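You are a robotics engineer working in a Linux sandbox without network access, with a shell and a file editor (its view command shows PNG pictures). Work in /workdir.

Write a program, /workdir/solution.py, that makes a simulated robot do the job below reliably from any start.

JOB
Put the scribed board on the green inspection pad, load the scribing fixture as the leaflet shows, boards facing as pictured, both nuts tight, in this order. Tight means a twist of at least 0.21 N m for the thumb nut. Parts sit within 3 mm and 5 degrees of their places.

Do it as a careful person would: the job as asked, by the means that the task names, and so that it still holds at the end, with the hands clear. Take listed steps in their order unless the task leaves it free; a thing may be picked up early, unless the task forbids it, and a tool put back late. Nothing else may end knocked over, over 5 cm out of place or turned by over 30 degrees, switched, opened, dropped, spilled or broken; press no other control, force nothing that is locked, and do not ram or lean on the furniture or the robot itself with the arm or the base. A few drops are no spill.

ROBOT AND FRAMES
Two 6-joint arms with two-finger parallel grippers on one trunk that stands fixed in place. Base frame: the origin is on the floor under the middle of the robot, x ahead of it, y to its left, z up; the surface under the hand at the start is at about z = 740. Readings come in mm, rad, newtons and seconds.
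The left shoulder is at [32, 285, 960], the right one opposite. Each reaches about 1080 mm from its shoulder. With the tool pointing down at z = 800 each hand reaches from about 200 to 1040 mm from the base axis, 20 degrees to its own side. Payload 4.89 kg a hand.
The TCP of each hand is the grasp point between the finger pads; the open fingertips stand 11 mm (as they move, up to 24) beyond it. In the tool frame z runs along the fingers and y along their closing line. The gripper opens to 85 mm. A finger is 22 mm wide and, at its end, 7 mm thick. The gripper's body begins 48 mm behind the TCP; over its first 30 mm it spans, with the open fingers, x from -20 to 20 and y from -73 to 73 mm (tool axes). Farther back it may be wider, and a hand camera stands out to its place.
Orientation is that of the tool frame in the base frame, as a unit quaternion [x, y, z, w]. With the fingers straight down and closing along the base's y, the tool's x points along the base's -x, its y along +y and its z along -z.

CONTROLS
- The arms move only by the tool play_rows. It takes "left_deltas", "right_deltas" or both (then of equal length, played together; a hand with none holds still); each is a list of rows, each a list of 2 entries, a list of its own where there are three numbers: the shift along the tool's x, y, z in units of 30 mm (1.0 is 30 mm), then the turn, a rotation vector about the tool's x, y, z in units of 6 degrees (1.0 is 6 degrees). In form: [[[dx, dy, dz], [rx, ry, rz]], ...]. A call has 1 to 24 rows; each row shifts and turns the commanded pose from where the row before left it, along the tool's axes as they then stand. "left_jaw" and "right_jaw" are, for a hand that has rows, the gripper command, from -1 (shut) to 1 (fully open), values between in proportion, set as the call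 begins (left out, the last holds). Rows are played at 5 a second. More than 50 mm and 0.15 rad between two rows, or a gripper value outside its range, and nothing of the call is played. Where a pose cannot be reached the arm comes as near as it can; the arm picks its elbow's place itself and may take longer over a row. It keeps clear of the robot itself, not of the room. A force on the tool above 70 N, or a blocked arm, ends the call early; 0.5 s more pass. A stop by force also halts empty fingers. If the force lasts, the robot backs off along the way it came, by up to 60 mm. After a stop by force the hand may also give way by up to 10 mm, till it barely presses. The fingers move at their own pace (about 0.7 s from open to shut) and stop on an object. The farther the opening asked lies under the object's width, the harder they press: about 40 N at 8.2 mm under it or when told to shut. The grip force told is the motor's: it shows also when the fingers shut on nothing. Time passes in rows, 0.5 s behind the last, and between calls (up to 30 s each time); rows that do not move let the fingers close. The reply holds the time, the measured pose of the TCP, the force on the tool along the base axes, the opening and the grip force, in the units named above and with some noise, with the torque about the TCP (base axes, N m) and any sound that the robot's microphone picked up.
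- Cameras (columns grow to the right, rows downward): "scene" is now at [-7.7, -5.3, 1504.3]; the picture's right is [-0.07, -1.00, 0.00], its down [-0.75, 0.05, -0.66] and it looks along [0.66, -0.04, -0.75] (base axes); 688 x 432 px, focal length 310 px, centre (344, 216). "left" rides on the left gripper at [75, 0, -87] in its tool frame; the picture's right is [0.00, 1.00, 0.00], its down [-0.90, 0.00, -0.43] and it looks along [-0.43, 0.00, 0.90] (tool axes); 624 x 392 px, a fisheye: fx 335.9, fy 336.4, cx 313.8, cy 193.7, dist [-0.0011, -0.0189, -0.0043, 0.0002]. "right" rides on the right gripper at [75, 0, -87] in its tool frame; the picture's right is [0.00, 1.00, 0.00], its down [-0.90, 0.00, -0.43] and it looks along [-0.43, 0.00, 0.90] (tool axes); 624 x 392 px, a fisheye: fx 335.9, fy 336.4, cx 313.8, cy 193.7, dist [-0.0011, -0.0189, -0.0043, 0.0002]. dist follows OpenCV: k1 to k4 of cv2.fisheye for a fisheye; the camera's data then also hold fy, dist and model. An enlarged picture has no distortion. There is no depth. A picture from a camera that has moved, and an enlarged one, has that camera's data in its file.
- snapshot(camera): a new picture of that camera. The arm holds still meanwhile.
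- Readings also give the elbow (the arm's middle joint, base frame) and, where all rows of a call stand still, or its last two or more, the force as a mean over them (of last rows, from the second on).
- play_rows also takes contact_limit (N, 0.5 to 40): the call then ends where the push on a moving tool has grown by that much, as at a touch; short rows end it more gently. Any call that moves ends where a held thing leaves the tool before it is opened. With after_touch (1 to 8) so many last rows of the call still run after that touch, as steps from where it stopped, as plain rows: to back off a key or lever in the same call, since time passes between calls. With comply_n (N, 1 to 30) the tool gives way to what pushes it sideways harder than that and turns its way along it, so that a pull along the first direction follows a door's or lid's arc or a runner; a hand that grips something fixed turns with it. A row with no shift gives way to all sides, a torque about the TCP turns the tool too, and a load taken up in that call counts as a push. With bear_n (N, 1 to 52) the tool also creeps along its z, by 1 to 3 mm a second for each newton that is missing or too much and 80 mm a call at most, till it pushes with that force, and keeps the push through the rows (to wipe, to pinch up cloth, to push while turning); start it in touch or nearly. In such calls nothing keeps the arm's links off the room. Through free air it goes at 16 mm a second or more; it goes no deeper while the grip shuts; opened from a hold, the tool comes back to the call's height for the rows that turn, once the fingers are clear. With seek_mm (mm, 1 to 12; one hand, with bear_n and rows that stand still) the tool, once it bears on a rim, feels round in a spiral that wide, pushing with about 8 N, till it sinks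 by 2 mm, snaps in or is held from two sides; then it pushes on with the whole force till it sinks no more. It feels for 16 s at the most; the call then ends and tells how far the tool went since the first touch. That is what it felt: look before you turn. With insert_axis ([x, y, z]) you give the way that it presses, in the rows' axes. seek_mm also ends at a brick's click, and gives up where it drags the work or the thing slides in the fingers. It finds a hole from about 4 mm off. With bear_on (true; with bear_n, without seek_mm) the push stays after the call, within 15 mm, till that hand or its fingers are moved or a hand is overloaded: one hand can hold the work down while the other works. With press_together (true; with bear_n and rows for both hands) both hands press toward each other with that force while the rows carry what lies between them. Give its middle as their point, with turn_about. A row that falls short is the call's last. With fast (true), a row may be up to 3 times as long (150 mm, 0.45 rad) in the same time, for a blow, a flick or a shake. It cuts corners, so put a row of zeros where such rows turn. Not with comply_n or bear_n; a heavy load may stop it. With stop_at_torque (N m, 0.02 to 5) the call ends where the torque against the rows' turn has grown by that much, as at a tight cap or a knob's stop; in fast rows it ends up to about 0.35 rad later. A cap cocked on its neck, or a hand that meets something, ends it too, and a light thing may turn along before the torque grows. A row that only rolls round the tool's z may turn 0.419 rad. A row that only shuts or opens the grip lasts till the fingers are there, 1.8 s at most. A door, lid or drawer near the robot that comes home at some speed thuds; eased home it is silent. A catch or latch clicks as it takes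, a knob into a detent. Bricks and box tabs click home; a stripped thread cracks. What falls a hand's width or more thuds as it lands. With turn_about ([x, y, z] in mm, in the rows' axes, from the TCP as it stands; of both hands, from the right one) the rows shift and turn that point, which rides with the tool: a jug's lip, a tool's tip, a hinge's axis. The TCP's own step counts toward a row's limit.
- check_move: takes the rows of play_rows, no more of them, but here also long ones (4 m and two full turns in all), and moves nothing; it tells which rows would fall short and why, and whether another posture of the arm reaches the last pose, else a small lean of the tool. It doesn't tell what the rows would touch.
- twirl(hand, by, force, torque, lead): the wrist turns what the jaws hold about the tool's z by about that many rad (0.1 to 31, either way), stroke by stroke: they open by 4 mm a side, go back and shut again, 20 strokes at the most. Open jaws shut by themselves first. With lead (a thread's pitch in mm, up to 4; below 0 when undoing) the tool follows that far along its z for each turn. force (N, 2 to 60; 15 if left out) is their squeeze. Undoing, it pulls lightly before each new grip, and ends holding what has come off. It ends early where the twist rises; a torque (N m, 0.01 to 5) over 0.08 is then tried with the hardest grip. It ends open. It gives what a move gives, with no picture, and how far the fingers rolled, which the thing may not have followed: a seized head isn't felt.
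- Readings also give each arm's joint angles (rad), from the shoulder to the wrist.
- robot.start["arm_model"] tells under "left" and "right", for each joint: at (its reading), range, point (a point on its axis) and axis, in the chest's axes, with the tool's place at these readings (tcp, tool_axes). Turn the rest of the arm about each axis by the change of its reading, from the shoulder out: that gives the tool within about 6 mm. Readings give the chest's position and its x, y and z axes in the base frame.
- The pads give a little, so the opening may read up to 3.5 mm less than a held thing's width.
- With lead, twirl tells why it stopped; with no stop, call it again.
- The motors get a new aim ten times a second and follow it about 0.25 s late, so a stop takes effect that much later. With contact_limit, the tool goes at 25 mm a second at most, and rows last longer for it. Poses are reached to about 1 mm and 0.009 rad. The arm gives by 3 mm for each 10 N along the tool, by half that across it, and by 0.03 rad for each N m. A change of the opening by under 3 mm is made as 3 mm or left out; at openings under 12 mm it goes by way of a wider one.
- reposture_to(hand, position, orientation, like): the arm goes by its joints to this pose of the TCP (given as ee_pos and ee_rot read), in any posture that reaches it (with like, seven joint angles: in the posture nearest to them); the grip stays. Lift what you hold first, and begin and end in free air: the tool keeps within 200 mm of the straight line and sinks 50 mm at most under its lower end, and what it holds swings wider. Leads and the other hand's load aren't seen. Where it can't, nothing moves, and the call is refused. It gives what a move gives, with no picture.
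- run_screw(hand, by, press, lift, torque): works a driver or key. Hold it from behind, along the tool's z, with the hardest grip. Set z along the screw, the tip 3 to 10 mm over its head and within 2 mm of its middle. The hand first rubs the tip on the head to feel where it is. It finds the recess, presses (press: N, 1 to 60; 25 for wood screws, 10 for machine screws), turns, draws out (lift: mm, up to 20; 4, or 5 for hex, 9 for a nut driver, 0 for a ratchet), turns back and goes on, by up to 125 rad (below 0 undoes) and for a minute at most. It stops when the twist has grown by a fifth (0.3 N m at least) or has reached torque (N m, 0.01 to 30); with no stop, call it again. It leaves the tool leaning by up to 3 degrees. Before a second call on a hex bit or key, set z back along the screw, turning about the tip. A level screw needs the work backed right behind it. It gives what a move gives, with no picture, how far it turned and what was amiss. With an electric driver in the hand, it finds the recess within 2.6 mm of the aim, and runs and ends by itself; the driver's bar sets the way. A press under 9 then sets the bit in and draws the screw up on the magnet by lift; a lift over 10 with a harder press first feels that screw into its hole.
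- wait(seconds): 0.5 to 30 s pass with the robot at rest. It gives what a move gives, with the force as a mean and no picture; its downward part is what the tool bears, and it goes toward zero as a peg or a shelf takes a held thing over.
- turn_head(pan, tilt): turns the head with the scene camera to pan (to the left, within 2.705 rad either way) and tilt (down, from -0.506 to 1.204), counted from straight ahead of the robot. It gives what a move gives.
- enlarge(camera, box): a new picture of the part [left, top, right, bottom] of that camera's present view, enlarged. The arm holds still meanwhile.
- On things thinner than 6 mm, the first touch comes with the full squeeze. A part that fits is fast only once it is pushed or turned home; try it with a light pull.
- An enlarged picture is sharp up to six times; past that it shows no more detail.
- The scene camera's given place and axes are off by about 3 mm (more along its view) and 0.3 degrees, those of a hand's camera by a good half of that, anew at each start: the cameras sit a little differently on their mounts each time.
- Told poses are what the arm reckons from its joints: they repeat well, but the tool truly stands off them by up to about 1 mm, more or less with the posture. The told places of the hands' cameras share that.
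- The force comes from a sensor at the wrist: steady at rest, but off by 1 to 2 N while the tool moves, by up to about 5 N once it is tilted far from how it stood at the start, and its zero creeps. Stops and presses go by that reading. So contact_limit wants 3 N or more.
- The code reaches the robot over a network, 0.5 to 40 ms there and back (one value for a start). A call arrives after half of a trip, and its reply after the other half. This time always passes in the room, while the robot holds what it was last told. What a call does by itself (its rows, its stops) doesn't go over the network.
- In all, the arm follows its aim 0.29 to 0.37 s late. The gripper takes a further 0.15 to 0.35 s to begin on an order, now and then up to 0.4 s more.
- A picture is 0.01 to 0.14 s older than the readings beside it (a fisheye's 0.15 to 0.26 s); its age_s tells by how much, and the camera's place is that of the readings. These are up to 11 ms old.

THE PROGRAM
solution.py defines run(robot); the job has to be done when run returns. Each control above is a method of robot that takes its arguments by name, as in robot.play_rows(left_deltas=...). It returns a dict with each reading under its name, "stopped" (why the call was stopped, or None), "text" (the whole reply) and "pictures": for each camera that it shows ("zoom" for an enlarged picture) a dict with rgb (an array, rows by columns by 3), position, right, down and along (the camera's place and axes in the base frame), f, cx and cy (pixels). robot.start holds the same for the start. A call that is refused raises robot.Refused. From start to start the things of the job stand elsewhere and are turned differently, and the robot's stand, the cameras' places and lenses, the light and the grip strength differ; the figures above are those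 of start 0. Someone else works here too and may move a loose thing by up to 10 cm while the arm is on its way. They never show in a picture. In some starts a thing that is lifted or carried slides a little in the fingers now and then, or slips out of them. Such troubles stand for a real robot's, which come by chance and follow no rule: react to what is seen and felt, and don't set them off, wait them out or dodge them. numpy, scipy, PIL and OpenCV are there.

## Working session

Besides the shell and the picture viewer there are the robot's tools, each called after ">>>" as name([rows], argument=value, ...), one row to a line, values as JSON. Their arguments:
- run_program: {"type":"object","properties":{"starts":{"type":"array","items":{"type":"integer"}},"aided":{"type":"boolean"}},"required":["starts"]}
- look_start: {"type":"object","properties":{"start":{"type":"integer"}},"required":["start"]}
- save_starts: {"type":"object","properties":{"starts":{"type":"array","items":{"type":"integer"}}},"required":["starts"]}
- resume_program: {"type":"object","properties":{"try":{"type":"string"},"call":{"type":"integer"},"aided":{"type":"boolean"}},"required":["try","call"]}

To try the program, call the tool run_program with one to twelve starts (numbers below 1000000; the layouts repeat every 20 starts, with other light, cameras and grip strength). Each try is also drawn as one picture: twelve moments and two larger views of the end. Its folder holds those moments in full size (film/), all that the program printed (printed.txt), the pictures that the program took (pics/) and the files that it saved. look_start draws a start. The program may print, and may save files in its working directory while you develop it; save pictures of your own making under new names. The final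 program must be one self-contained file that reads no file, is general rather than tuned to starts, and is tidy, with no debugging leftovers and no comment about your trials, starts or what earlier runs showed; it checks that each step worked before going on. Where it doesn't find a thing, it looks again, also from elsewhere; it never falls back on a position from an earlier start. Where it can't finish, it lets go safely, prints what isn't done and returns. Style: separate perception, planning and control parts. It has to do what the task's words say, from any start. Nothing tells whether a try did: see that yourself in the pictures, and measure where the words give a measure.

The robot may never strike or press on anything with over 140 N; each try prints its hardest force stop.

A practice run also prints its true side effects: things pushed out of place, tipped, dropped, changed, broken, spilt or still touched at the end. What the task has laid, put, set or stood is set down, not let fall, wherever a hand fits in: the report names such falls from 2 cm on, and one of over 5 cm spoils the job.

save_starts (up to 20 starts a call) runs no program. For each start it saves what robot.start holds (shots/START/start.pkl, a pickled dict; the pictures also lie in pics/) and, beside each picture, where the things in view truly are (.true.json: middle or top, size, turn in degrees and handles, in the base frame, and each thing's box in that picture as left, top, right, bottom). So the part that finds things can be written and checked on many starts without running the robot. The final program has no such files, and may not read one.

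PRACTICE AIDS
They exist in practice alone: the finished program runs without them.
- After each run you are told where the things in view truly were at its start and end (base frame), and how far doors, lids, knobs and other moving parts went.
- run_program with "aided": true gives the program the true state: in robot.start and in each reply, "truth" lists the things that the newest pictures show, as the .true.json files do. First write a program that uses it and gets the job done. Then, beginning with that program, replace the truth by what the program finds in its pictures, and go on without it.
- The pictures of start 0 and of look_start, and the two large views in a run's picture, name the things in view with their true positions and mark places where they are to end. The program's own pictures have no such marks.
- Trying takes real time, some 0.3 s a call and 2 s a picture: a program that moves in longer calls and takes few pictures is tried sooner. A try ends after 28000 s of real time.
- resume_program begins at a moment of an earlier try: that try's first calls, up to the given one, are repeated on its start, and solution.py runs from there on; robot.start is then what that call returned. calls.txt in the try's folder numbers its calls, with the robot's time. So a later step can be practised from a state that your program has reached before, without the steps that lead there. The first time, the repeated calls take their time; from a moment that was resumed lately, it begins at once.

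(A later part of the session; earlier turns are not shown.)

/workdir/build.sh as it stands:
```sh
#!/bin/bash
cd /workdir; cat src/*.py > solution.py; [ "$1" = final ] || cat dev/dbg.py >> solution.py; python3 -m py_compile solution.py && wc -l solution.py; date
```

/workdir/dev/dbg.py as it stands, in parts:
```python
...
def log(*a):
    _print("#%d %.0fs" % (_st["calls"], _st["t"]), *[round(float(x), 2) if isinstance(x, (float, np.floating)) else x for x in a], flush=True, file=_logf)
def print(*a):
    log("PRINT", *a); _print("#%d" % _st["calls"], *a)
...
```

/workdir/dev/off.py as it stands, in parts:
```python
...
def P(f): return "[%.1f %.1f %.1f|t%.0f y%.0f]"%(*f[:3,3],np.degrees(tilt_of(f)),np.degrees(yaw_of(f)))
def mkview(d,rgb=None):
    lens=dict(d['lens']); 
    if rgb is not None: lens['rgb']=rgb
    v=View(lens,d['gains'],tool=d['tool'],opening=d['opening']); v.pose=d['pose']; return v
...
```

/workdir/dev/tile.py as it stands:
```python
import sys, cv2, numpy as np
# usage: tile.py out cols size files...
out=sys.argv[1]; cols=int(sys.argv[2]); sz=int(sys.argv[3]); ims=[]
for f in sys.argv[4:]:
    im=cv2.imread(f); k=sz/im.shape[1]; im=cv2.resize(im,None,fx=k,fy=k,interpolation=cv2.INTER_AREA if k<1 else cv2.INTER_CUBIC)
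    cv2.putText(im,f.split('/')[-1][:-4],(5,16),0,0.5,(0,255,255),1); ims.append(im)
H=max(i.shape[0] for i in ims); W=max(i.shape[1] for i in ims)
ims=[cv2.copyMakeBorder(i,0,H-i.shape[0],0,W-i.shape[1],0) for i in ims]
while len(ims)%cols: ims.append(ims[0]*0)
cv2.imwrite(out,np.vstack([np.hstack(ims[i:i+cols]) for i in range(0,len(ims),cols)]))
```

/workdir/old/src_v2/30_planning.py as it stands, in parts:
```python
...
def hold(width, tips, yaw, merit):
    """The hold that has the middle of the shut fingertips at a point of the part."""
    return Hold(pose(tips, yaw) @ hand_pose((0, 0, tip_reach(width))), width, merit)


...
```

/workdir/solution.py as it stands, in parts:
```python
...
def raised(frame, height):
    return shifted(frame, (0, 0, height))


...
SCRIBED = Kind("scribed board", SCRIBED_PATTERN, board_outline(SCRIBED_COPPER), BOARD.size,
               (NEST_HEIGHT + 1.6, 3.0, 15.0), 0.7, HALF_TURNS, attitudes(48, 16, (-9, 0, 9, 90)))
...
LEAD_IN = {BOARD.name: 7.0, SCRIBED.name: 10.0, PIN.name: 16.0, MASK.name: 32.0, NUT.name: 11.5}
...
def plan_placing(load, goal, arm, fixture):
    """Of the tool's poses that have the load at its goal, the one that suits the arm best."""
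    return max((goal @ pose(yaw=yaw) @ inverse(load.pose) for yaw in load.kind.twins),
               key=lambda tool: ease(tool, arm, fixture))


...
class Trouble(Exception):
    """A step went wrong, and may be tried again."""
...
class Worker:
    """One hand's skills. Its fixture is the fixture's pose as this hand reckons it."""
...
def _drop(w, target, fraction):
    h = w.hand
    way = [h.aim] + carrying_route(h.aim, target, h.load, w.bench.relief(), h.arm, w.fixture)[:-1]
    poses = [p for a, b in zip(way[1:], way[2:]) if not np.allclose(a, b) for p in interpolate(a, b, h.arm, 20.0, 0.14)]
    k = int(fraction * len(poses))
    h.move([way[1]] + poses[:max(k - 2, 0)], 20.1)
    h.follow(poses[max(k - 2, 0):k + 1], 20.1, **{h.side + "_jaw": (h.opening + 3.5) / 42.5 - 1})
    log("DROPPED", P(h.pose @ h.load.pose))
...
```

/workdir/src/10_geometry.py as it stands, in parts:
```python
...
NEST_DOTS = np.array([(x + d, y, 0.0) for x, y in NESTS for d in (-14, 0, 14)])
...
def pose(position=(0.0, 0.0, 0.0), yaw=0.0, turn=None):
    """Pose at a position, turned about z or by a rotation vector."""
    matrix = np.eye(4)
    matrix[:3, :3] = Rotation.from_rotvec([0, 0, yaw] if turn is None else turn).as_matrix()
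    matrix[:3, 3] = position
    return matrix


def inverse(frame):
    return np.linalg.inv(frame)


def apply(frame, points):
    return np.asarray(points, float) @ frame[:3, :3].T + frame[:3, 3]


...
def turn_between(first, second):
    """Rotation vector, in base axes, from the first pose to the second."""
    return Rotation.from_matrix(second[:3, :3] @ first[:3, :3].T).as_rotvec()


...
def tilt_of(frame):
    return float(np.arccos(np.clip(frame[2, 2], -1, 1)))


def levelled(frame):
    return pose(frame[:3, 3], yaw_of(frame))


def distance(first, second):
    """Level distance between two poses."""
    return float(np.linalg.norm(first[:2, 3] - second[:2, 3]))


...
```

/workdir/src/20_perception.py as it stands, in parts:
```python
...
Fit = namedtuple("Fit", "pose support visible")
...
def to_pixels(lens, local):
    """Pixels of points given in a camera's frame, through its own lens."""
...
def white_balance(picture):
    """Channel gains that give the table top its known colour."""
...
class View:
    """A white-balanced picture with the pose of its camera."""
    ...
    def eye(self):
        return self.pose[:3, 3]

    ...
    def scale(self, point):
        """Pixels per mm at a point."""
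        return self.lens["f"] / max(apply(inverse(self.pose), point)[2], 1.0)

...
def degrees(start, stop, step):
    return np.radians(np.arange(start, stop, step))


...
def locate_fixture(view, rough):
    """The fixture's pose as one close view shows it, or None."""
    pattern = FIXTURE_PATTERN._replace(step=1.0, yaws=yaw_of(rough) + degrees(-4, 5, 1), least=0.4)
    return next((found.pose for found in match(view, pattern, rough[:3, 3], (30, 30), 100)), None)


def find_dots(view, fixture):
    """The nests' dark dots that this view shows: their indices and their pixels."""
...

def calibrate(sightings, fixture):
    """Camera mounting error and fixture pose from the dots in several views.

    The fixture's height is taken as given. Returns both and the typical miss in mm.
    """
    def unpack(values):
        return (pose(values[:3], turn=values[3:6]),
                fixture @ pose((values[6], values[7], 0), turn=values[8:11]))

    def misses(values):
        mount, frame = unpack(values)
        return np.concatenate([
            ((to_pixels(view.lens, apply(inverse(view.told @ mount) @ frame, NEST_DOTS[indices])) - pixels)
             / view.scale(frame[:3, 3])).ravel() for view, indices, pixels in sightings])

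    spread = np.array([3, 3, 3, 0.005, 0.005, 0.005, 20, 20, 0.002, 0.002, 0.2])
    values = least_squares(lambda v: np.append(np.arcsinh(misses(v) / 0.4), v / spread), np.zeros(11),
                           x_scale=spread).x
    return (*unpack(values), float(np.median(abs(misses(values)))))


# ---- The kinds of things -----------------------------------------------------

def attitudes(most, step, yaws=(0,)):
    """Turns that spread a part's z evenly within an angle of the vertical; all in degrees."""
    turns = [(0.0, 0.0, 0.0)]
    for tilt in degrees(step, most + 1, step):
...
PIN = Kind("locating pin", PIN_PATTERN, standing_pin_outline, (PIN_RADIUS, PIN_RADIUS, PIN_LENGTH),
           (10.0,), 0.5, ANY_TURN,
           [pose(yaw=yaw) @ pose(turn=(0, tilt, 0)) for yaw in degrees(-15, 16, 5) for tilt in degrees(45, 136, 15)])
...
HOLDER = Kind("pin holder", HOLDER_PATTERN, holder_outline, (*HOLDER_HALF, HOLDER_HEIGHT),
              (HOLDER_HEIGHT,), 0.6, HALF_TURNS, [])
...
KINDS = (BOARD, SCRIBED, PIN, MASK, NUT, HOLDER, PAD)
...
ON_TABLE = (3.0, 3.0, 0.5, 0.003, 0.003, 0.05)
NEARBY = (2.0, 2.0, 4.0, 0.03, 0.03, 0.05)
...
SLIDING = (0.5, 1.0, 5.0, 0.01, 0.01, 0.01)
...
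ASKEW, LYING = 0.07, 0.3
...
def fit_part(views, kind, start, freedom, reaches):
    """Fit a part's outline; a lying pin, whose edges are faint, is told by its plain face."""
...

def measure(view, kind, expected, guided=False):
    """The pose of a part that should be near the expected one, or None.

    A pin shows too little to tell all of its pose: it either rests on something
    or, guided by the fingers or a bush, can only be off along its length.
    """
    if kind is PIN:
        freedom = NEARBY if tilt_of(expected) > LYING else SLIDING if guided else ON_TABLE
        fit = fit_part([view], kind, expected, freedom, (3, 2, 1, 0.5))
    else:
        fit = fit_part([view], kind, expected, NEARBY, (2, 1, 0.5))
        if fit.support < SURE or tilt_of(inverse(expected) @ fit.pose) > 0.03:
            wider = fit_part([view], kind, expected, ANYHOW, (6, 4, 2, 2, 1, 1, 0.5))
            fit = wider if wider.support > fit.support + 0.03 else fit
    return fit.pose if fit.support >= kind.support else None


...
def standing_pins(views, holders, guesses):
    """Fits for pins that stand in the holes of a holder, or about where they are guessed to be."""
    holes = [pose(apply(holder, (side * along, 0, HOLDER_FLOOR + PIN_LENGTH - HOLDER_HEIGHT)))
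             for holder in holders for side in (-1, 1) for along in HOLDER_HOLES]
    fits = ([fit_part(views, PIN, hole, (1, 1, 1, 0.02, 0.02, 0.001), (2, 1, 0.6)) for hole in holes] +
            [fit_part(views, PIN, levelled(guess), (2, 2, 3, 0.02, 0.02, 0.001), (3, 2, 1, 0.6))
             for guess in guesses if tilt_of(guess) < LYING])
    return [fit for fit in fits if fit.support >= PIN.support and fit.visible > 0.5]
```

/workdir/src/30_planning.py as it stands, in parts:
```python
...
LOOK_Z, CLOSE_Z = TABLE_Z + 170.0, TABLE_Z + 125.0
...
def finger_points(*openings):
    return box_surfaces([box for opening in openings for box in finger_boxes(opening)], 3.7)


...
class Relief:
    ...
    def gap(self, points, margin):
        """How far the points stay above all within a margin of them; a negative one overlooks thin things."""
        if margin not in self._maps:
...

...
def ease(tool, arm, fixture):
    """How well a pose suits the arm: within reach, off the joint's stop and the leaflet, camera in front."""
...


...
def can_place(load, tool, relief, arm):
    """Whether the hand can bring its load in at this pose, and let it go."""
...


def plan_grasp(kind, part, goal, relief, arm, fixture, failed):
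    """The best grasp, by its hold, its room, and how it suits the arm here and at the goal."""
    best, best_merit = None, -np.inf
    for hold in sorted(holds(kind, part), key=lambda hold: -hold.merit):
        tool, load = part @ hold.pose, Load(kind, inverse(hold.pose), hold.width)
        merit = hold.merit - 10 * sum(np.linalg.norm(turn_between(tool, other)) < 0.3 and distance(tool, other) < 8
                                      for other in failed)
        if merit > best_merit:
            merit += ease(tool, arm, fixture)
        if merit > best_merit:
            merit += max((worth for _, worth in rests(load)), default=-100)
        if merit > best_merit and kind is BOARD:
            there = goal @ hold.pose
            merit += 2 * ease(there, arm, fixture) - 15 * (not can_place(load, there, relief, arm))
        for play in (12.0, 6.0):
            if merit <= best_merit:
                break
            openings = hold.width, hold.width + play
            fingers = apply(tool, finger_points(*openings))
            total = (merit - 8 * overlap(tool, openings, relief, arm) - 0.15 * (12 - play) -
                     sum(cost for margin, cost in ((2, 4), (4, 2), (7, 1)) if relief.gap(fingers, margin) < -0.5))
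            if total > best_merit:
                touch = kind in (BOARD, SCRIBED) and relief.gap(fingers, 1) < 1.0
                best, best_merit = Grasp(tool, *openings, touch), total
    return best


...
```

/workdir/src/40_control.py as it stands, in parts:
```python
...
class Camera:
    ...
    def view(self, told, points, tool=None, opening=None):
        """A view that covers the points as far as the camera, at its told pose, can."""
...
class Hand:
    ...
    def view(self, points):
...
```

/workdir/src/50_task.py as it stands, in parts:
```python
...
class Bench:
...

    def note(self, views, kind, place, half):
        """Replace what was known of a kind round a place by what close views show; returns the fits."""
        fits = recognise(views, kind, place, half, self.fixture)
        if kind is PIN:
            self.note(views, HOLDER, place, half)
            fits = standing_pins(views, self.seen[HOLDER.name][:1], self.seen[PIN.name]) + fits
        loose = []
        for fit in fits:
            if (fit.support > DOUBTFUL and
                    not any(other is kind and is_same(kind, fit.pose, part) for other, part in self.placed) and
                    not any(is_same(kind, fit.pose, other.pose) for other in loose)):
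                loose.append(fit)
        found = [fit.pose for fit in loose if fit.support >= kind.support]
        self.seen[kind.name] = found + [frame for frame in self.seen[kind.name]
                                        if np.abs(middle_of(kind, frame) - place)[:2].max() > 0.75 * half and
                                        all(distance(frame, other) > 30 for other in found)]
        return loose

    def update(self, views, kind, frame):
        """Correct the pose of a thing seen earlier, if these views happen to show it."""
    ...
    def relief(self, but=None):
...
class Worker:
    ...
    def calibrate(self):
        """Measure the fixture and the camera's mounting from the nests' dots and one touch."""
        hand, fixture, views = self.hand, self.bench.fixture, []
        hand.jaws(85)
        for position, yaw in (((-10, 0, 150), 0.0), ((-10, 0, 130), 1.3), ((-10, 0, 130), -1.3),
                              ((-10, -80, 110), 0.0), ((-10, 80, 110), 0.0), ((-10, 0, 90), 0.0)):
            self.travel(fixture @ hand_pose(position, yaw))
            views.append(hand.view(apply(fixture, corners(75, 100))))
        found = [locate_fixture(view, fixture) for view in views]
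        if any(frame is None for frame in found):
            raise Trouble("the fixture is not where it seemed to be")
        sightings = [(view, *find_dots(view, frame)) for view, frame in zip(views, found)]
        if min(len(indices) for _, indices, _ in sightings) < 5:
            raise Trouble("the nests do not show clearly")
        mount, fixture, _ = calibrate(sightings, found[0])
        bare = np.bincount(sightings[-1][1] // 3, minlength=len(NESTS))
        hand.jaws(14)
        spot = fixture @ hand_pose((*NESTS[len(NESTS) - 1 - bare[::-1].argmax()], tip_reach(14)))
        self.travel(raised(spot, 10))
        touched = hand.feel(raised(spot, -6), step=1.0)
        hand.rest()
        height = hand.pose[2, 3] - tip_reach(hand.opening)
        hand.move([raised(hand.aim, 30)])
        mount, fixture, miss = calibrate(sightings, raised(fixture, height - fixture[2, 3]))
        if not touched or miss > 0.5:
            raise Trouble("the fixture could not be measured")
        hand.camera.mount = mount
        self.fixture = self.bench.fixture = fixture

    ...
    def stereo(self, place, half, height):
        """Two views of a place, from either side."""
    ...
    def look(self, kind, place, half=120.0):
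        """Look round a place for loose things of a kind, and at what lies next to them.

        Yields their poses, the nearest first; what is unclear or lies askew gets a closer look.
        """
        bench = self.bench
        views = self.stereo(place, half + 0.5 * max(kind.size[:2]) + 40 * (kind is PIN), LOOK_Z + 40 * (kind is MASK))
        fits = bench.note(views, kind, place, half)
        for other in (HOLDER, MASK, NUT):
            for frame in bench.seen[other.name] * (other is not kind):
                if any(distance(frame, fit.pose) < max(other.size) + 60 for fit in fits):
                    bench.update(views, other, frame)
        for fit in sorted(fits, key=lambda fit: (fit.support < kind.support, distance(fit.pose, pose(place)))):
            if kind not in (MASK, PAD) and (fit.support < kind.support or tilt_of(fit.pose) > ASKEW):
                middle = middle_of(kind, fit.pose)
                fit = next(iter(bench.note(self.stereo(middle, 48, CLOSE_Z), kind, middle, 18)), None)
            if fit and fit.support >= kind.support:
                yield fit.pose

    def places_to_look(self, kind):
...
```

```bash
cd /workdir && ls runs/020_start36 | grep -E "d3(48|55|66|72|76|83|85|94|98).*jpg"; cd runs/020_start36; python3 ../../dev/tile.py ../../out/t.jpg 4 420 d348_m_pin.jpg d355_m_pin.jpg d372_r0_standing.jpg d372_r1_standing.jpg d376_m_pin.jpg d383_m_pin.jpg d385_m_pin.jpg d394_m_pin.jpg; cd ../..; grep -h "measure pin" runs/016*/log.txt runs/020*/log.txt | grep "open 10\.\|open 9\." | awk '{print}' | sed 's/.*\] \[\([0-9.]*\)\] tool/\1/' | cut -c1-60
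```

```text
d348_m_pin.jpg
d355_m_pin.jpg
d366_m_pin.jpg
d372_r0_holder.jpg
d372_r0_pin.jpg
d372_r0_standing.jpg
d372_r1_holder.jpg
d372_r1_pin.jpg
d372_r1_standing.jpg
d376_m_pin.jpg
d383_m_pin.jpg
d385_m_pin.jpg
d394_m_pin.jpg
d398_m_pin.jpg
0.89 [-0.35 -0.29 -3.93|-0.1 -0.1 -0.0] open 10.0
0.82 [-0.31 -0.31 -3.81|-0.1 -0.1 -0.0] open 10.0
0.82 [-0.23 -0.35 -3.61|-0.1 -0.0 -0.0] open 10.0
0.87 [-0.49 -0.27 -3.75|-0.1 -0.1 -0.0] open 10.0
0.87 [-0.40 -0.26 -3.15|-0.1 0.0 -0.0] open 10.0
0.84 [-0.30 -0.21 -3.88|-0.1 0.1 -0.0] open 10.0
0.75 [-0.18 -1.04 -4.87|-0.2 0.1 -0.0] open 10.1
0.77 [-0.15 -1.32 -4.78|-0.3 0.1 -0.0] open 10.1
0.71 [-0.11 -0.84 -4.77|-0.3 0.2 -0.0] open 10.1
0.72 [-0.01 -1.25 -3.28|-0.4 0.2 0.0] open 10.1
0.8 [-0.02 -1.17 -4.67|-0.4 0.2 0.0] open 9.4
0.72 [0.01 -1.06 -4.65|-0.4 0.3 -0.0] open 9.4
0.89 [-0.41 0.24 -4.01|-0.2 -0.1 -0.0] open 10.1
0.8 [-0.38 0.45 -3.58|-0.2 -0.0 -0.0] open 10.1
0.8 [-0.32 0.36 -4.05|-0.3 0.0 -0.0] open 10.1
0.85 [-0.22 0.14 -4.45|0.1 0.3 -0.0] open 10.1
0.91 [-0.18 0.34 -4.59|0.1 0.3 -0.0] open 10.1
0.89 [-0.14 0.03 -4.51|0.1 0.3 -0.0] open 10.1
0.74 [0.47 -0.28 -4.22|0.2 0.0 0.0] open 10.1
0.86 [0.52 -0.34 -4.34|0.2 0.1 0.0] open 10.1
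0.81 [0.63 -0.22 -3.79|0.2 0.2 0.0] open 10.1
0.85 [0.13 -0.26 -4.67|0.2 -0.1 0.0] open 10.1
0.94 [0.17 -0.33 -4.87|0.2 -0.0 0.0] open 10.1
0.89 [0.25 -0.16 -4.79|0.2 0.0 0.0] open 10.1
0.73 [-0.03 0.67 -4.34|-0.0 0.1 -0.0] open 9.9
0.75 [0.04 0.61 -3.96|-0.1 0.1 -0.0] open 9.9
0.73 [0.08 0.60 -4.49|-0.1 0.1 -0.0] open 9.9
0.71 [-0.40 0.24 -2.93|-0.0 0.0 0.0] open 9.9
0.81 [-0.36 0.30 -2.47|-0.0 0.1 0.0] open 9.9
0.81 [-0.32 0.76 -2.84|-0.1 0.1 0.0] open 9.9
0.84 [0.41 -0.74 -4.73|-0.0 -0.1 0.0] open 10.1
0.71 [0.46 -0.62 -4.08|0.0 -0.1 0.0] open 10.1
0.85 [0.55 -0.23 -4.13|0.0 -0.0 -0.0] open 10.1
0.89 [-0.46 -0.03 -4.70|0.0 0.0 -0.0] open 10.1
0.9 [-0.41 -0.37 -4.79|-0.0 0.0 -0.0] open 10.1
0.85 [-0.34 -0.28 -4.47|-0.0 0.0 -0.0] open 10.1
0.74 [0.15 1.08 -11.88|0.0 0.3 -0.0] open 10.1
0.77 [0.19 1.37 -11.64|0.1 0.3 -0.0] open 10.1
0.7 [0.24 1.35 -11.78|-0.1 0.4 0.0] open 10.1
#355 481s measure pin None rel None [0.39] tool None open 10
0.72 [-0.41 1.32 -4.32|0.1 0.2 -0.0] open 10.1
0.73 [-0.40 1.32 -4.23|0.2 0.2 -0.0] open 10.1
0.73 [-0.39 1.21 -4.29|0.1 0.2 0.0] open 10.1
```

View /workdir/out/t.jpg

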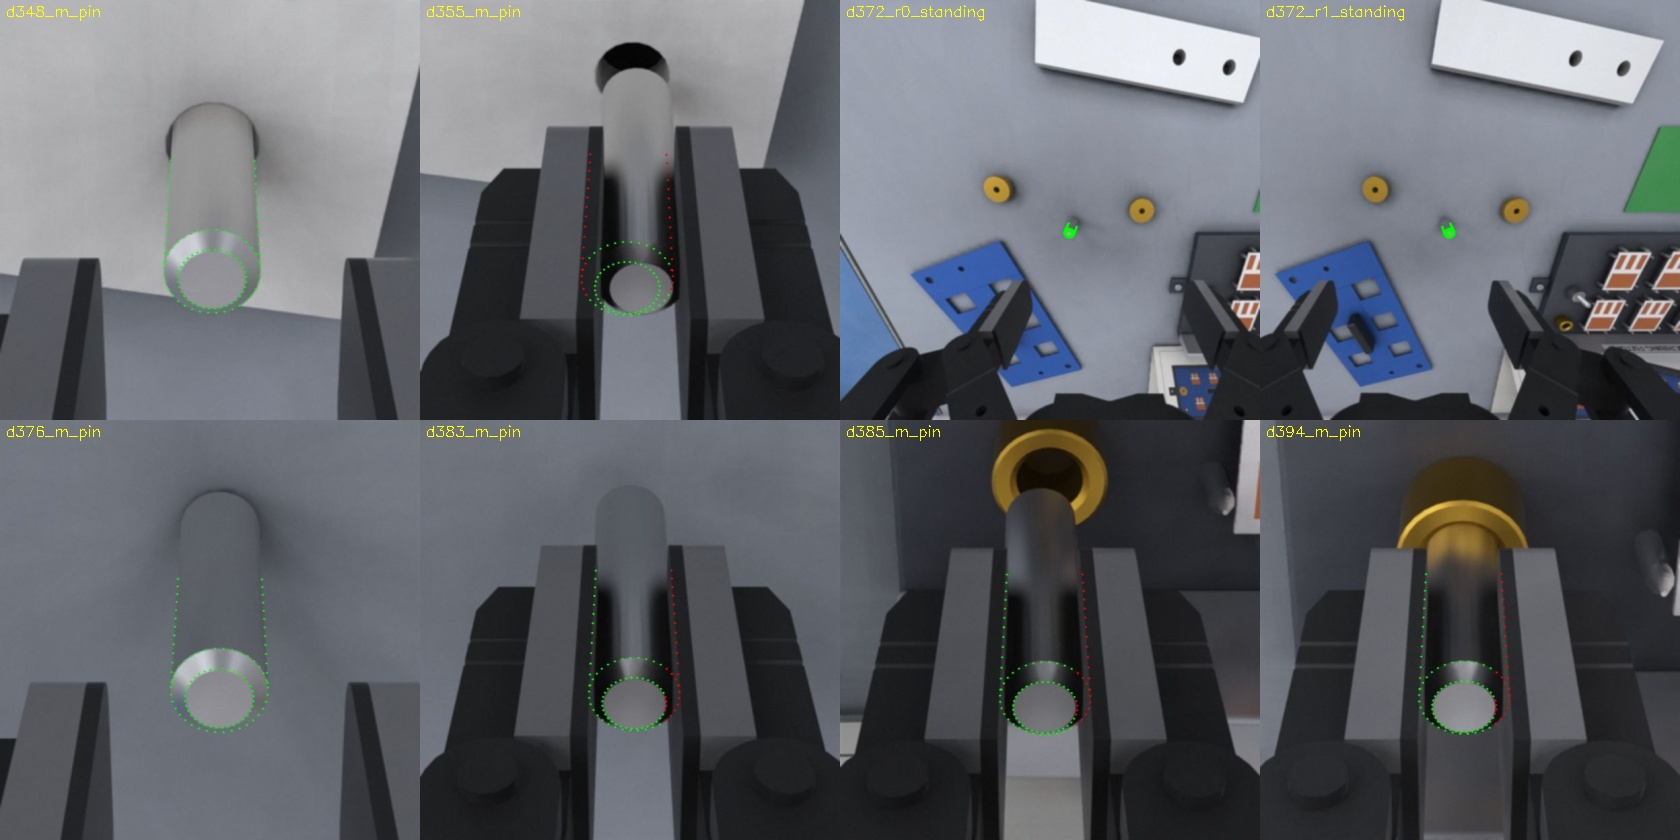

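```bash
cd /workdir && grep -h calib runs/020*/log.txt runs/016*/log.txt | awk 'NR%2==0' | cut -c1-130; ls runs/020_start36/pics | head -40; cat runs/020_start36/pics/$(ls runs/020_start36/pics | grep json | sed -n 10p)
```

```text
#27 39s calib [15, 15, 15, 14, 15, 15] [2.37 2.99 -0.08|0.2 -0.1 0.2] [715.73 29.82 764.46|-0.1 0.2 -0.0] 0.1
#48 72s calib [15, 15, 15, 15, 14, 15] [2.25 -0.66 2.35|0.3 -0.1 0.1] [715.00 29.14 763.76|-0.0 0.1 -0.1] 0.1
#27 38s calib [15, 15, 15, 14, 15, 15] [-0.02 -0.93 -0.74|0.2 0.1 0.0] [764.72 -19.68 764.06|0.1 0.0 0.1] 0.11
#48 70s calib [15, 15, 15, 15, 14, 15] [-0.91 0.74 3.72|0.3 -0.2 0.1] [763.96 -20.13 763.76|-0.1 0.2 -0.1] 0.15
#27 37s calib [15, 15, 15, 15, 15, 15] [1.33 -0.25 -0.30|0.1 -0.1 -0.3] [664.93 -19.09 763.66|-0.1 0.0 0.2] 0.11
#48 68s calib [15, 15, 15, 15, 13, 15] [1.24 1.37 3.54|-0.0 0.1 -0.0] [665.73 -20.18 763.96|0.0 0.0 -0.1] 0.11
#27 38s calib [15, 15, 15, 15, 14, 15] [-1.11 0.49 -1.13|0.2 0.2 0.0] [714.80 30.27 764.16|-0.1 0.1 0.1] 0.14
#48 71s calib [15, 15, 15, 15, 14, 15] [-0.22 0.31 0.83|-0.1 -0.3 -0.0] [715.24 30.86 764.06|-0.1 0.0 -0.0] 0.12
#27 37s calib [15, 15, 15, 15, 14, 15] [-0.33 2.89 4.46|0.2 0.0 -0.2] [665.39 -20.62 764.26|-0.1 0.1 -0.0] 0.16
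#48 68s calib [15, 15, 15, 14, 14, 15] [-1.41 3.08 2.54|0.3 0.1 0.2] [664.44 -20.06 764.16|0.1 0.1 -0.1] 0.13
#27 38s calib [15, 15, 15, 14, 15, 15] [0.32 1.31 0.86|0.0 0.1 -0.1] [714.85 28.79 763.96|-0.1 0.1 -0.0] 0.09
#48 71s calib [15, 15, 15, 14, 15, 15] [-0.27 -2.06 2.28|0.1 0.1 -0.2] [715.82 29.44 763.76|0.2 0.1 0.0] 0.18
#27 38s calib [15, 15, 15, 14, 15, 15] [0.45 0.59 -0.72|0.1 -0.2 0.0] [665.47 -19.42 764.26|-0.1 0.0 -0.1] 0.11
#48 70s calib [15, 15, 15, 15, 15, 15] [-0.02 -2.07 1.33|0.1 0.1 -0.1] [663.60 -19.24 763.56|0.1 0.1 0.1] 0.07
000_left.json
000_left.png
000_right.json
000_right.png
000_scene.json
000_scene.png
005_scene.json
005_scene.png
006_zoom.json
006_zoom.png
007_zoom.json
007_zoom.png
008_zoom.json
008_zoom.png
013_zoom.json
013_zoom.png
016_zoom.json
016_zoom.png
018_zoom.json
018_zoom.png
021_zoom.json
021_zoom.png
023_zoom.json
023_zoom.png
025_zoom.json
025_zoom.png
039_zoom.json
039_zoom.png
042_zoom.json
042_zoom.png
044_zoom.json
044_zoom.png
047_zoom.json
047_zoom.png
049_zoom.json
049_zoom.png
051_zoom.json
051_zoom.png
064_zoom.json
064_zoom.png
{"position": [680.5, 104.9, 980.9], "right": [0.9632, 0.2686, -0.0011], "down": [0.2429, -0.8694, 0.4302], "along": [0.1146, -0.4147, -0.9027], "f": 601.5, "cx": 247.1, "cy": 434.9, "age_s": 0.221}
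```

```bash
cd /workdir && cat > dev/t_cal.py <<'EOF'
exec(open('/workdir/dev/off.py').read())
import json
def load(run,n):
    d=json.load(open('runs/%s/pics/%03d_zoom.json'%(run,n))); d['rgb']=cv2.imread('runs/%s/pics/%03d_zoom.png'%(run,n))[...,::-1].copy(); return d
for run,fx in (('020_start36',(715,30)),('016_start5',(715,30)),('020_start28',(665,-20)),('020_start22',(715,30))):
    ns=sorted(int(os.path.basename(f)[:3]) for f in glob.glob('runs/%s/pics/*_zoom.png'%run))
    for side,idx in (('left',ns[3:9]),('right',ns[9:15])):
        d0=json.load(open('runs/%s/pics/000_%s.json'%(run,side))); d0['rgb']=cv2.imread('runs/%s/pics/000_%s.png'%(run,side))[...,::-1].copy()
        g=white_balance(d0); V=[View(load(run,n),g) for n in idx]
        rough=pose((*fx,764)); F=[locate_fixture(v,rough) for v in V]
        S=[(v,*find_dots(v,f)) for v,f in zip(V,F)]
        m,f,miss=calibrate(S,rough)
        print(run,side,m[:3,3],np.degrees(turn_between(np.eye(4),m)),f[:3,3],np.degrees(turn_between(np.eye(4),f)),miss)
        for v,i,px in S:
            r=(to_pixels(v.lens,apply(inverse(v.told@m)@f,NEST_DOTS[i]))-px)/v.scale(f[:3,3])
            print('    ',len(i),'mean',r.mean(0),'sd',r.std(0))
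EOF
python3 dev/t_cal.py
```

```text
020_start36 left [-1.14  0.4  -1.  ] [0.18 0.2  0.02] [714.8   30.27 764.  ] [-0.04  0.05  0.11] 0.13891326428483902
     15 mean [-0.32 -0.13] sd [0.15 0.06]
     15 mean [-0.13 -0.15] sd [0.03 0.06]
     15 mean [-0.2   0.08] sd [0.06 0.03]
     15 mean [0.24 0.15] sd [0.05 0.06]
     14 mean [0.33 0.07] sd [0.14 0.06]
     15 mean [ 0.11 -0.01] sd [0.03 0.08]
020_start36 right [-0.27  0.28  0.88] [-0.05 -0.27 -0.02] [715.24  30.85 764.  ] [-0.05  0.   -0.01] 0.12204441642586225
     15 mean [-0.18 -0.21] sd [0.06 0.02]
     15 mean [-0.02  0.23] sd [0.04 0.07]
     15 mean [0.23 0.08] sd [0.1  0.06]
     15 mean [0.11 0.02] sd [0.05 0.03]
     14 mean [-0.26  0.01] sd [0.13 0.07]
     15 mean [ 0.1  -0.14] sd [0.15 0.07]Traceback (most recent call last):
  File "/workdir/dev/t_cal.py", line 11, in <module>
    S=[(v,*find_dots(v,f)) for v,f in zip(V,F)]
           ~~~~~~~~~^^^^^
  File "<string>", line 591, in find_dots
  File "<string>", line 77, in apply
TypeError: 'NoneType' object is not subscriptable
```

```bash
cd /workdir && cat > dev/t_cal.py <<'EOF'
exec(open('/workdir/dev/off.py').read())
import json,re
def load(f):
    d=json.load(open(f[:-4]+'.json')); d['rgb']=cv2.imread(f)[...,::-1].copy(); return d
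def calib2(sightings, fixture, sd, st, sr, rot=0.003):
    n=len(sightings)
    def unpack(values):
        return (pose(values[:3], turn=values[3:6]), fixture @ pose((values[6], values[7], 0), turn=values[8:11]))
    def misses(values):
        mount, frame = unpack(values)
        return np.concatenate([((to_pixels(view.lens, apply(inverse(view.told @ mount) @ frame @ pose(e[:3],turn=e[3:]), NEST_DOTS[i])) - px)/view.scale(frame[:3,3])).ravel() for (view,i,px),e in zip(sightings,values[11:].reshape(-1,6))])
    spread = np.array([2,2,3,rot,rot,rot,20,20,0.002,0.002,0.2]+[st,st,st,sr,sr,sr]*n)
    r = least_squares(lambda v: np.append(np.arcsinh(misses(v)/sd), v/spread), np.zeros(len(spread)), x_scale=spread)
    return (*unpack(r.x), float(np.median(abs(misses(r.x)))), r.x[11:].reshape(-1,6))
try: D=pickle.load(open('out/cal.pkl','rb'))
except: D={}
for run in sorted(glob.glob('runs/016*')+glob.glob('runs/020*')):
    L=open(run+'/log.txt').read()
    ys=[float(m) for m in re.findall(r'measure pin .* tool \[\S+ (\S+) .*open (?:9\.|10\.)',L)]
    c=re.findall(r'calib \[.*?\] \[.*?\] \[(\S+) (\S+) (\S+)\|',L)[-1]; rough=pose([float(x) for x in c])
    if run not in D:
        fs=[f for f in sorted(glob.glob(run+'/pics/*_zoom.png')) if json.load(open(f[:-4]+'.json'))['position'][2]<1200][6:12]
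        g=white_balance(load(run+'/pics/000_right.png')); V=[View(load(f),g) for f in fs]
        S=[(v,*find_dots(v,locate_fixture(v,rough))) for v in V]
        for v in V: v.rgb=None; v.lens={k:x for k,x in v.lens.items() if k!='rgb'}; v._channels={}
        D[run]=[(vars(v),i,p) for v,i,p in S]
    S=[]
    for vv,i,p in D[run]:
        v=View.__new__(View); vars(v).update(vv); S.append((v,i,p))
    m0,f0,_=calibrate(S,rough)
    cam=pose((75,0,-87)); cam[:3,:3]=np.column_stack([(0,1,0),(-0.9,0,-0.43),(-0.43,0,0.9)])
    head=apply(inverse(cam@m0),(0,np.mean(ys),-4))
    out=[]
    for sd,st,sr in ((0.1,0.25,0.0001),(0.08,0.25,0.0005),(0.08,0.25,0.001),(0.08,0.25,0.003)):
        m,f,miss,e=calib2(S,rough,sd,st,sr); out.append('%.2f x%.2f (%.3f)'%(*apply(cam@m,head)[[1,0]],miss))
    print(run,'%.2f'%np.mean(ys),out, np.degrees(e[:,3:]).std(0), e[:,:3].std(0))
pickle.dump(D,open('out/cal.pkl','wb'))
EOF
python3 dev/t_cal.py
```

```text
runs/016_start14 -0.28 ['-0.09 x0.35 (0.021)', '-0.11 x0.50 (0.014)', '-0.11 x0.54 (0.010)', '-0.09 x0.52 (0.007)'] [0.05 0.03 0.05] [0.21 0.22 0.11]
runs/016_start16 -1.11 ['-0.83 x0.14 (0.022)', '-0.82 x0.25 (0.012)', '-0.84 x0.28 (0.009)', '-0.90 x0.26 (0.007)'] [0.05 0.04 0.04] [0.17 0.24 0.16]
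runs/016_start5 0.26 ['0.45 x0.11 (0.020)', '0.42 x0.22 (0.012)', '0.42 x0.26 (0.009)', '0.47 x0.24 (0.007)'] [0.04 0.04 0.04] [0.06 0.2  0.16]
runs/020_start22 -0.27 ['-0.64 x0.34 (0.018)', '-0.65 x0.44 (0.012)', '-0.64 x0.48 (0.008)', '-0.59 x0.49 (0.006)'] [0.06 0.04 0.03] [0.15 0.11 0.18]
runs/020_start24 0.53 ['0.26 x0.40 (0.029)', '0.24 x0.53 (0.013)', '0.25 x0.57 (0.009)', '0.30 x0.57 (0.009)'] [0.06 0.04 0.05] [0.16 0.2  0.3 ]
runs/020_start28 -0.38 ['-0.27 x-0.13 (0.020)', '-0.27 x-0.02 (0.013)', '-0.28 x0.02 (0.009)', '-0.28 x0.04 (0.006)'] [0.06 0.02 0.05] [0.1  0.14 0.12]
runs/020_start36 1.28 ['0.97 x0.17 (0.021)', '0.96 x0.02 (0.014)', '0.96 x-0.03 (0.009)', '0.96 x-0.06 (0.007)'] [0.07 0.03 0.05] [0.12 0.21 0.14]
```

```bash
cd /workdir && python3 - <<'EOF'
p='/workdir/src/20_perception.py'; s=open(p).read()
a=s.index('def calibrate('); b=s.index('# ---- The kinds of things')
s=s[:a]+'''def calibrate(sightings, fixture):
    """Camera mounting error and fixture pose from the dots in several views.

    The fixture's height is taken as given, and the arm may be a little off in each view.
    Returns both and the typical miss in mm.
    """
    def unpack(values):
        return (pose(values[:3], turn=values[3:6]),
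                fixture @ pose((values[6], values[7], 0), turn=values[8:11]))

    def misses(values):
        mount, frame = unpack(values)
        rows = []
        for (view, indices, pixels), error in zip(sightings, values[11:].reshape(-1, 6)):
            local = apply(inverse(view.told @ mount) @ frame @ pose(error[:3], turn=error[3:]), NEST_DOTS[indices])
            rows.append((to_pixels(view.lens, local) - pixels) / view.scale(frame[:3, 3]))
        return np.concatenate(rows).ravel()

    spread = np.array([2, 2, 3, 0.003, 0.003, 0.003, 20, 20, 0.002, 0.002, 0.2] +
                      [0.25, 0.25, 0.25, 0.001, 0.001, 0.001] * len(sightings))
    values = least_squares(lambda v: np.append(np.arcsinh(misses(v) / 0.1), v / spread), np.zeros(len(spread)),
                           x_scale=spread).x
    return (*unpack(values), float(np.median(abs(misses(values)))))


'''+s[b:]
s=s.replace('''def measure(view, kind, expected, guided=False):''','''def fit_pin(views, expected, freedom):
    """The two rims of a pin's head are easily taken for each other, so the fit starts from several places."""
    best = Fit(expected, 0.0, 0.0)
    for shift in product(*[(0.0, -1.3, 1.3) if free >= 1 else (0.0,) for free in freedom[:3]]):
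        if best.support < 0.7:
            fit = fit_part(views, PIN, expected @ pose(shift), freedom, (3, 2, 1, 0.5))
            best = fit if fit.support > best.support + 0.03 else best
    return best


def measure(view, kind, expected, guided=False):''')
s=s.replace('''        freedom = NEARBY if tilt_of(expected) > LYING else SLIDING if guided else ON_TABLE
        fit = fit_part([view], kind, expected, freedom, (3, 2, 1, 0.5))
''','''        fit = fit_pin([view], expected, NEARBY if tilt_of(expected) > LYING else SLIDING if guided else ON_TABLE)
''')
s=s.replace('''            [fit_part(views, PIN, levelled(guess), (2, 2, 3, 0.02, 0.02, 0.001), (3, 2, 1, 0.6))
             for guess in guesses if tilt_of(guess) < LYING])
    return [fit for fit in fits if fit.support >= PIN.support and fit.visible > 0.5]
''','''            [fit_pin(views, levelled(guess), (2, 2, 3, 0.02, 0.02, 0.001))
             for guess in guesses if tilt_of(guess) < LYING])
    return [fit for fit in fits if fit.visible > 0.5]
''')
open(p,'w').write(s)

p='/workdir/src/30_planning.py'; s=open(p).read()
s=s.replace('''            merit += 2 * ease(there, arm, fixture) - 15 * (not can_place(load, there, relief, arm))
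''','''            merit += (2 * ease(there, arm, fixture) - 15 * (not can_place(load, there, relief, arm)) -
                      4 * (relief.gap(apply(there, finger_points(hold.width, hold.width + 6)), 3) < -0.5))
''')
open(p,'w').write(s)

p='/workdir/src/50_task.py'; s=open(p).read()
s=s.replace('''    def note(self, views, kind, place, half):
''','''    def note(self, views, kind, place, half, guesses=()):
''').replace("self.seen[HOLDER.name][:1], self.seen[PIN.name]) + fits","self.seen[HOLDER.name][:1], [*guesses, *self.seen[PIN.name]]) + fits")
s=s.replace('''                fit = next(iter(bench.note(self.stereo(middle, 48, CLOSE_Z), kind, middle, 18)), None)
            if fit and fit.support >= kind.support:
                yield fit.pose
''','''                fit = max(bench.note(self.stereo(middle, 48, CLOSE_Z), kind, middle, 18, [fit.pose]),
                          key=lambda closer: closer.support - 0.01 * distance(closer.pose, pose(middle)), default=None)
            if fit and fit.support >= kind.support:
                yield fit.pose
''')
s=s.replace("if not touched or miss > 0.5:","if not touched or miss > 0.2:")
open(p,'w').write(s)
EOF
cat > dev/t_meas.py <<'EOF'
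exec(open('/workdir/dev/off.py').read())
def load(f):
    d=pickle.load(open(f,'rb')); run=os.path.dirname(f)
    import json
    for j in glob.glob(run+'/pics/*_zoom.json'):
        x=json.load(open(j))
        if np.allclose(x['position'],d['lens']['position'],atol=0.06) and abs(x['cx']-d['lens']['cx'])<0.1 and abs(x['age_s']-d['lens']['age_s'])<0.001:
            return d,mkview(d,cv2.imread(j[:-5]+'.png')[...,::-1].copy())
    raise Exception('no pic')
if __name__=='__main__':
  for f in sys.argv[2:]:
    d,v=load(f); kind=[k for k in KINDS if k.name==d['kind']][0]; t=time.time()
    e=d['frames'][0]; r=fit_pin([v],e,eval(sys.argv[1])); print(f,P(e),P(r.pose),r.support,time.time()-t)
EOF
python3 dev/t_meas.py SLIDING runs/020_start36/d355_m_pin.pkl runs/020_start36/d366_m_pin.pkl runs/020_start36/d383_m_pin.pkl; ./build.sh
```

```text
runs/020_start36/d355_m_pin.pkl [475.8 -113.2 806.4|t0 y-0] [475.9 -111.6 806.5|t0 y-0] 0.7391304347826086 0.09679794311523438
runs/020_start36/d366_m_pin.pkl [767.2 -82.1 798.2|t0 y-0] [767.2 -82.4 800.0|t0 y-0] 0.1326530612244898 0.13245177268981934
runs/020_start36/d383_m_pin.pkl [620.4 -257.8 802.1|t0 y-0] [620.4 -257.7 802.0|t0 y-0] 0.7101449275362319 0.015377521514892578
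2005 solution.py
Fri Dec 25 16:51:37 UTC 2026
```

```bash
cd /workdir && cat > hooks/drops.py <<'EOF'
def _HOOK(job):
    rng = np.random.default_rng(int(abs(job.left.hand.pose[0, 3] * 1000)) + SEED)
    done = set()
    lower = Worker.lower
    def dropping(self, goal, slack):
        kind = self.hand.load.kind
        key = kind.name, tuple(np.round(goal[:2, 3], -1))
        if key not in done:
            done.add(key)
            if rng.random() < ODDS[kind.name.split()[-1] if kind is not SCRIBED else "scribed"]:
                h = self.hand
                _drop(self, raised(plan_placing(h.load, goal, h.arm, self.fixture), LEAD_IN[kind.name] + 8), rng.uniform(0.1, 1.0))
                raise Trouble("forced drop of " + kind.name)
        return lower(self, goal, slack)
    Worker.lower = dropping
EOF
cat > hook.sh <<'EOF'
#!/bin/bash
# hook.sh hookfile "settings"
cd /workdir; ./build.sh; echo "$2" >> solution.py; cat $1 >> solution.py
EOF
chmod +x hook.sh; ./hook.sh hooks/drops.py "SEED=1; ODDS=dict(scribed=0.5, board=0.3, pin=1, mask=0.5, nut=1)"
```

```text
2005 solution.py
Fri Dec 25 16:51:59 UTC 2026
```

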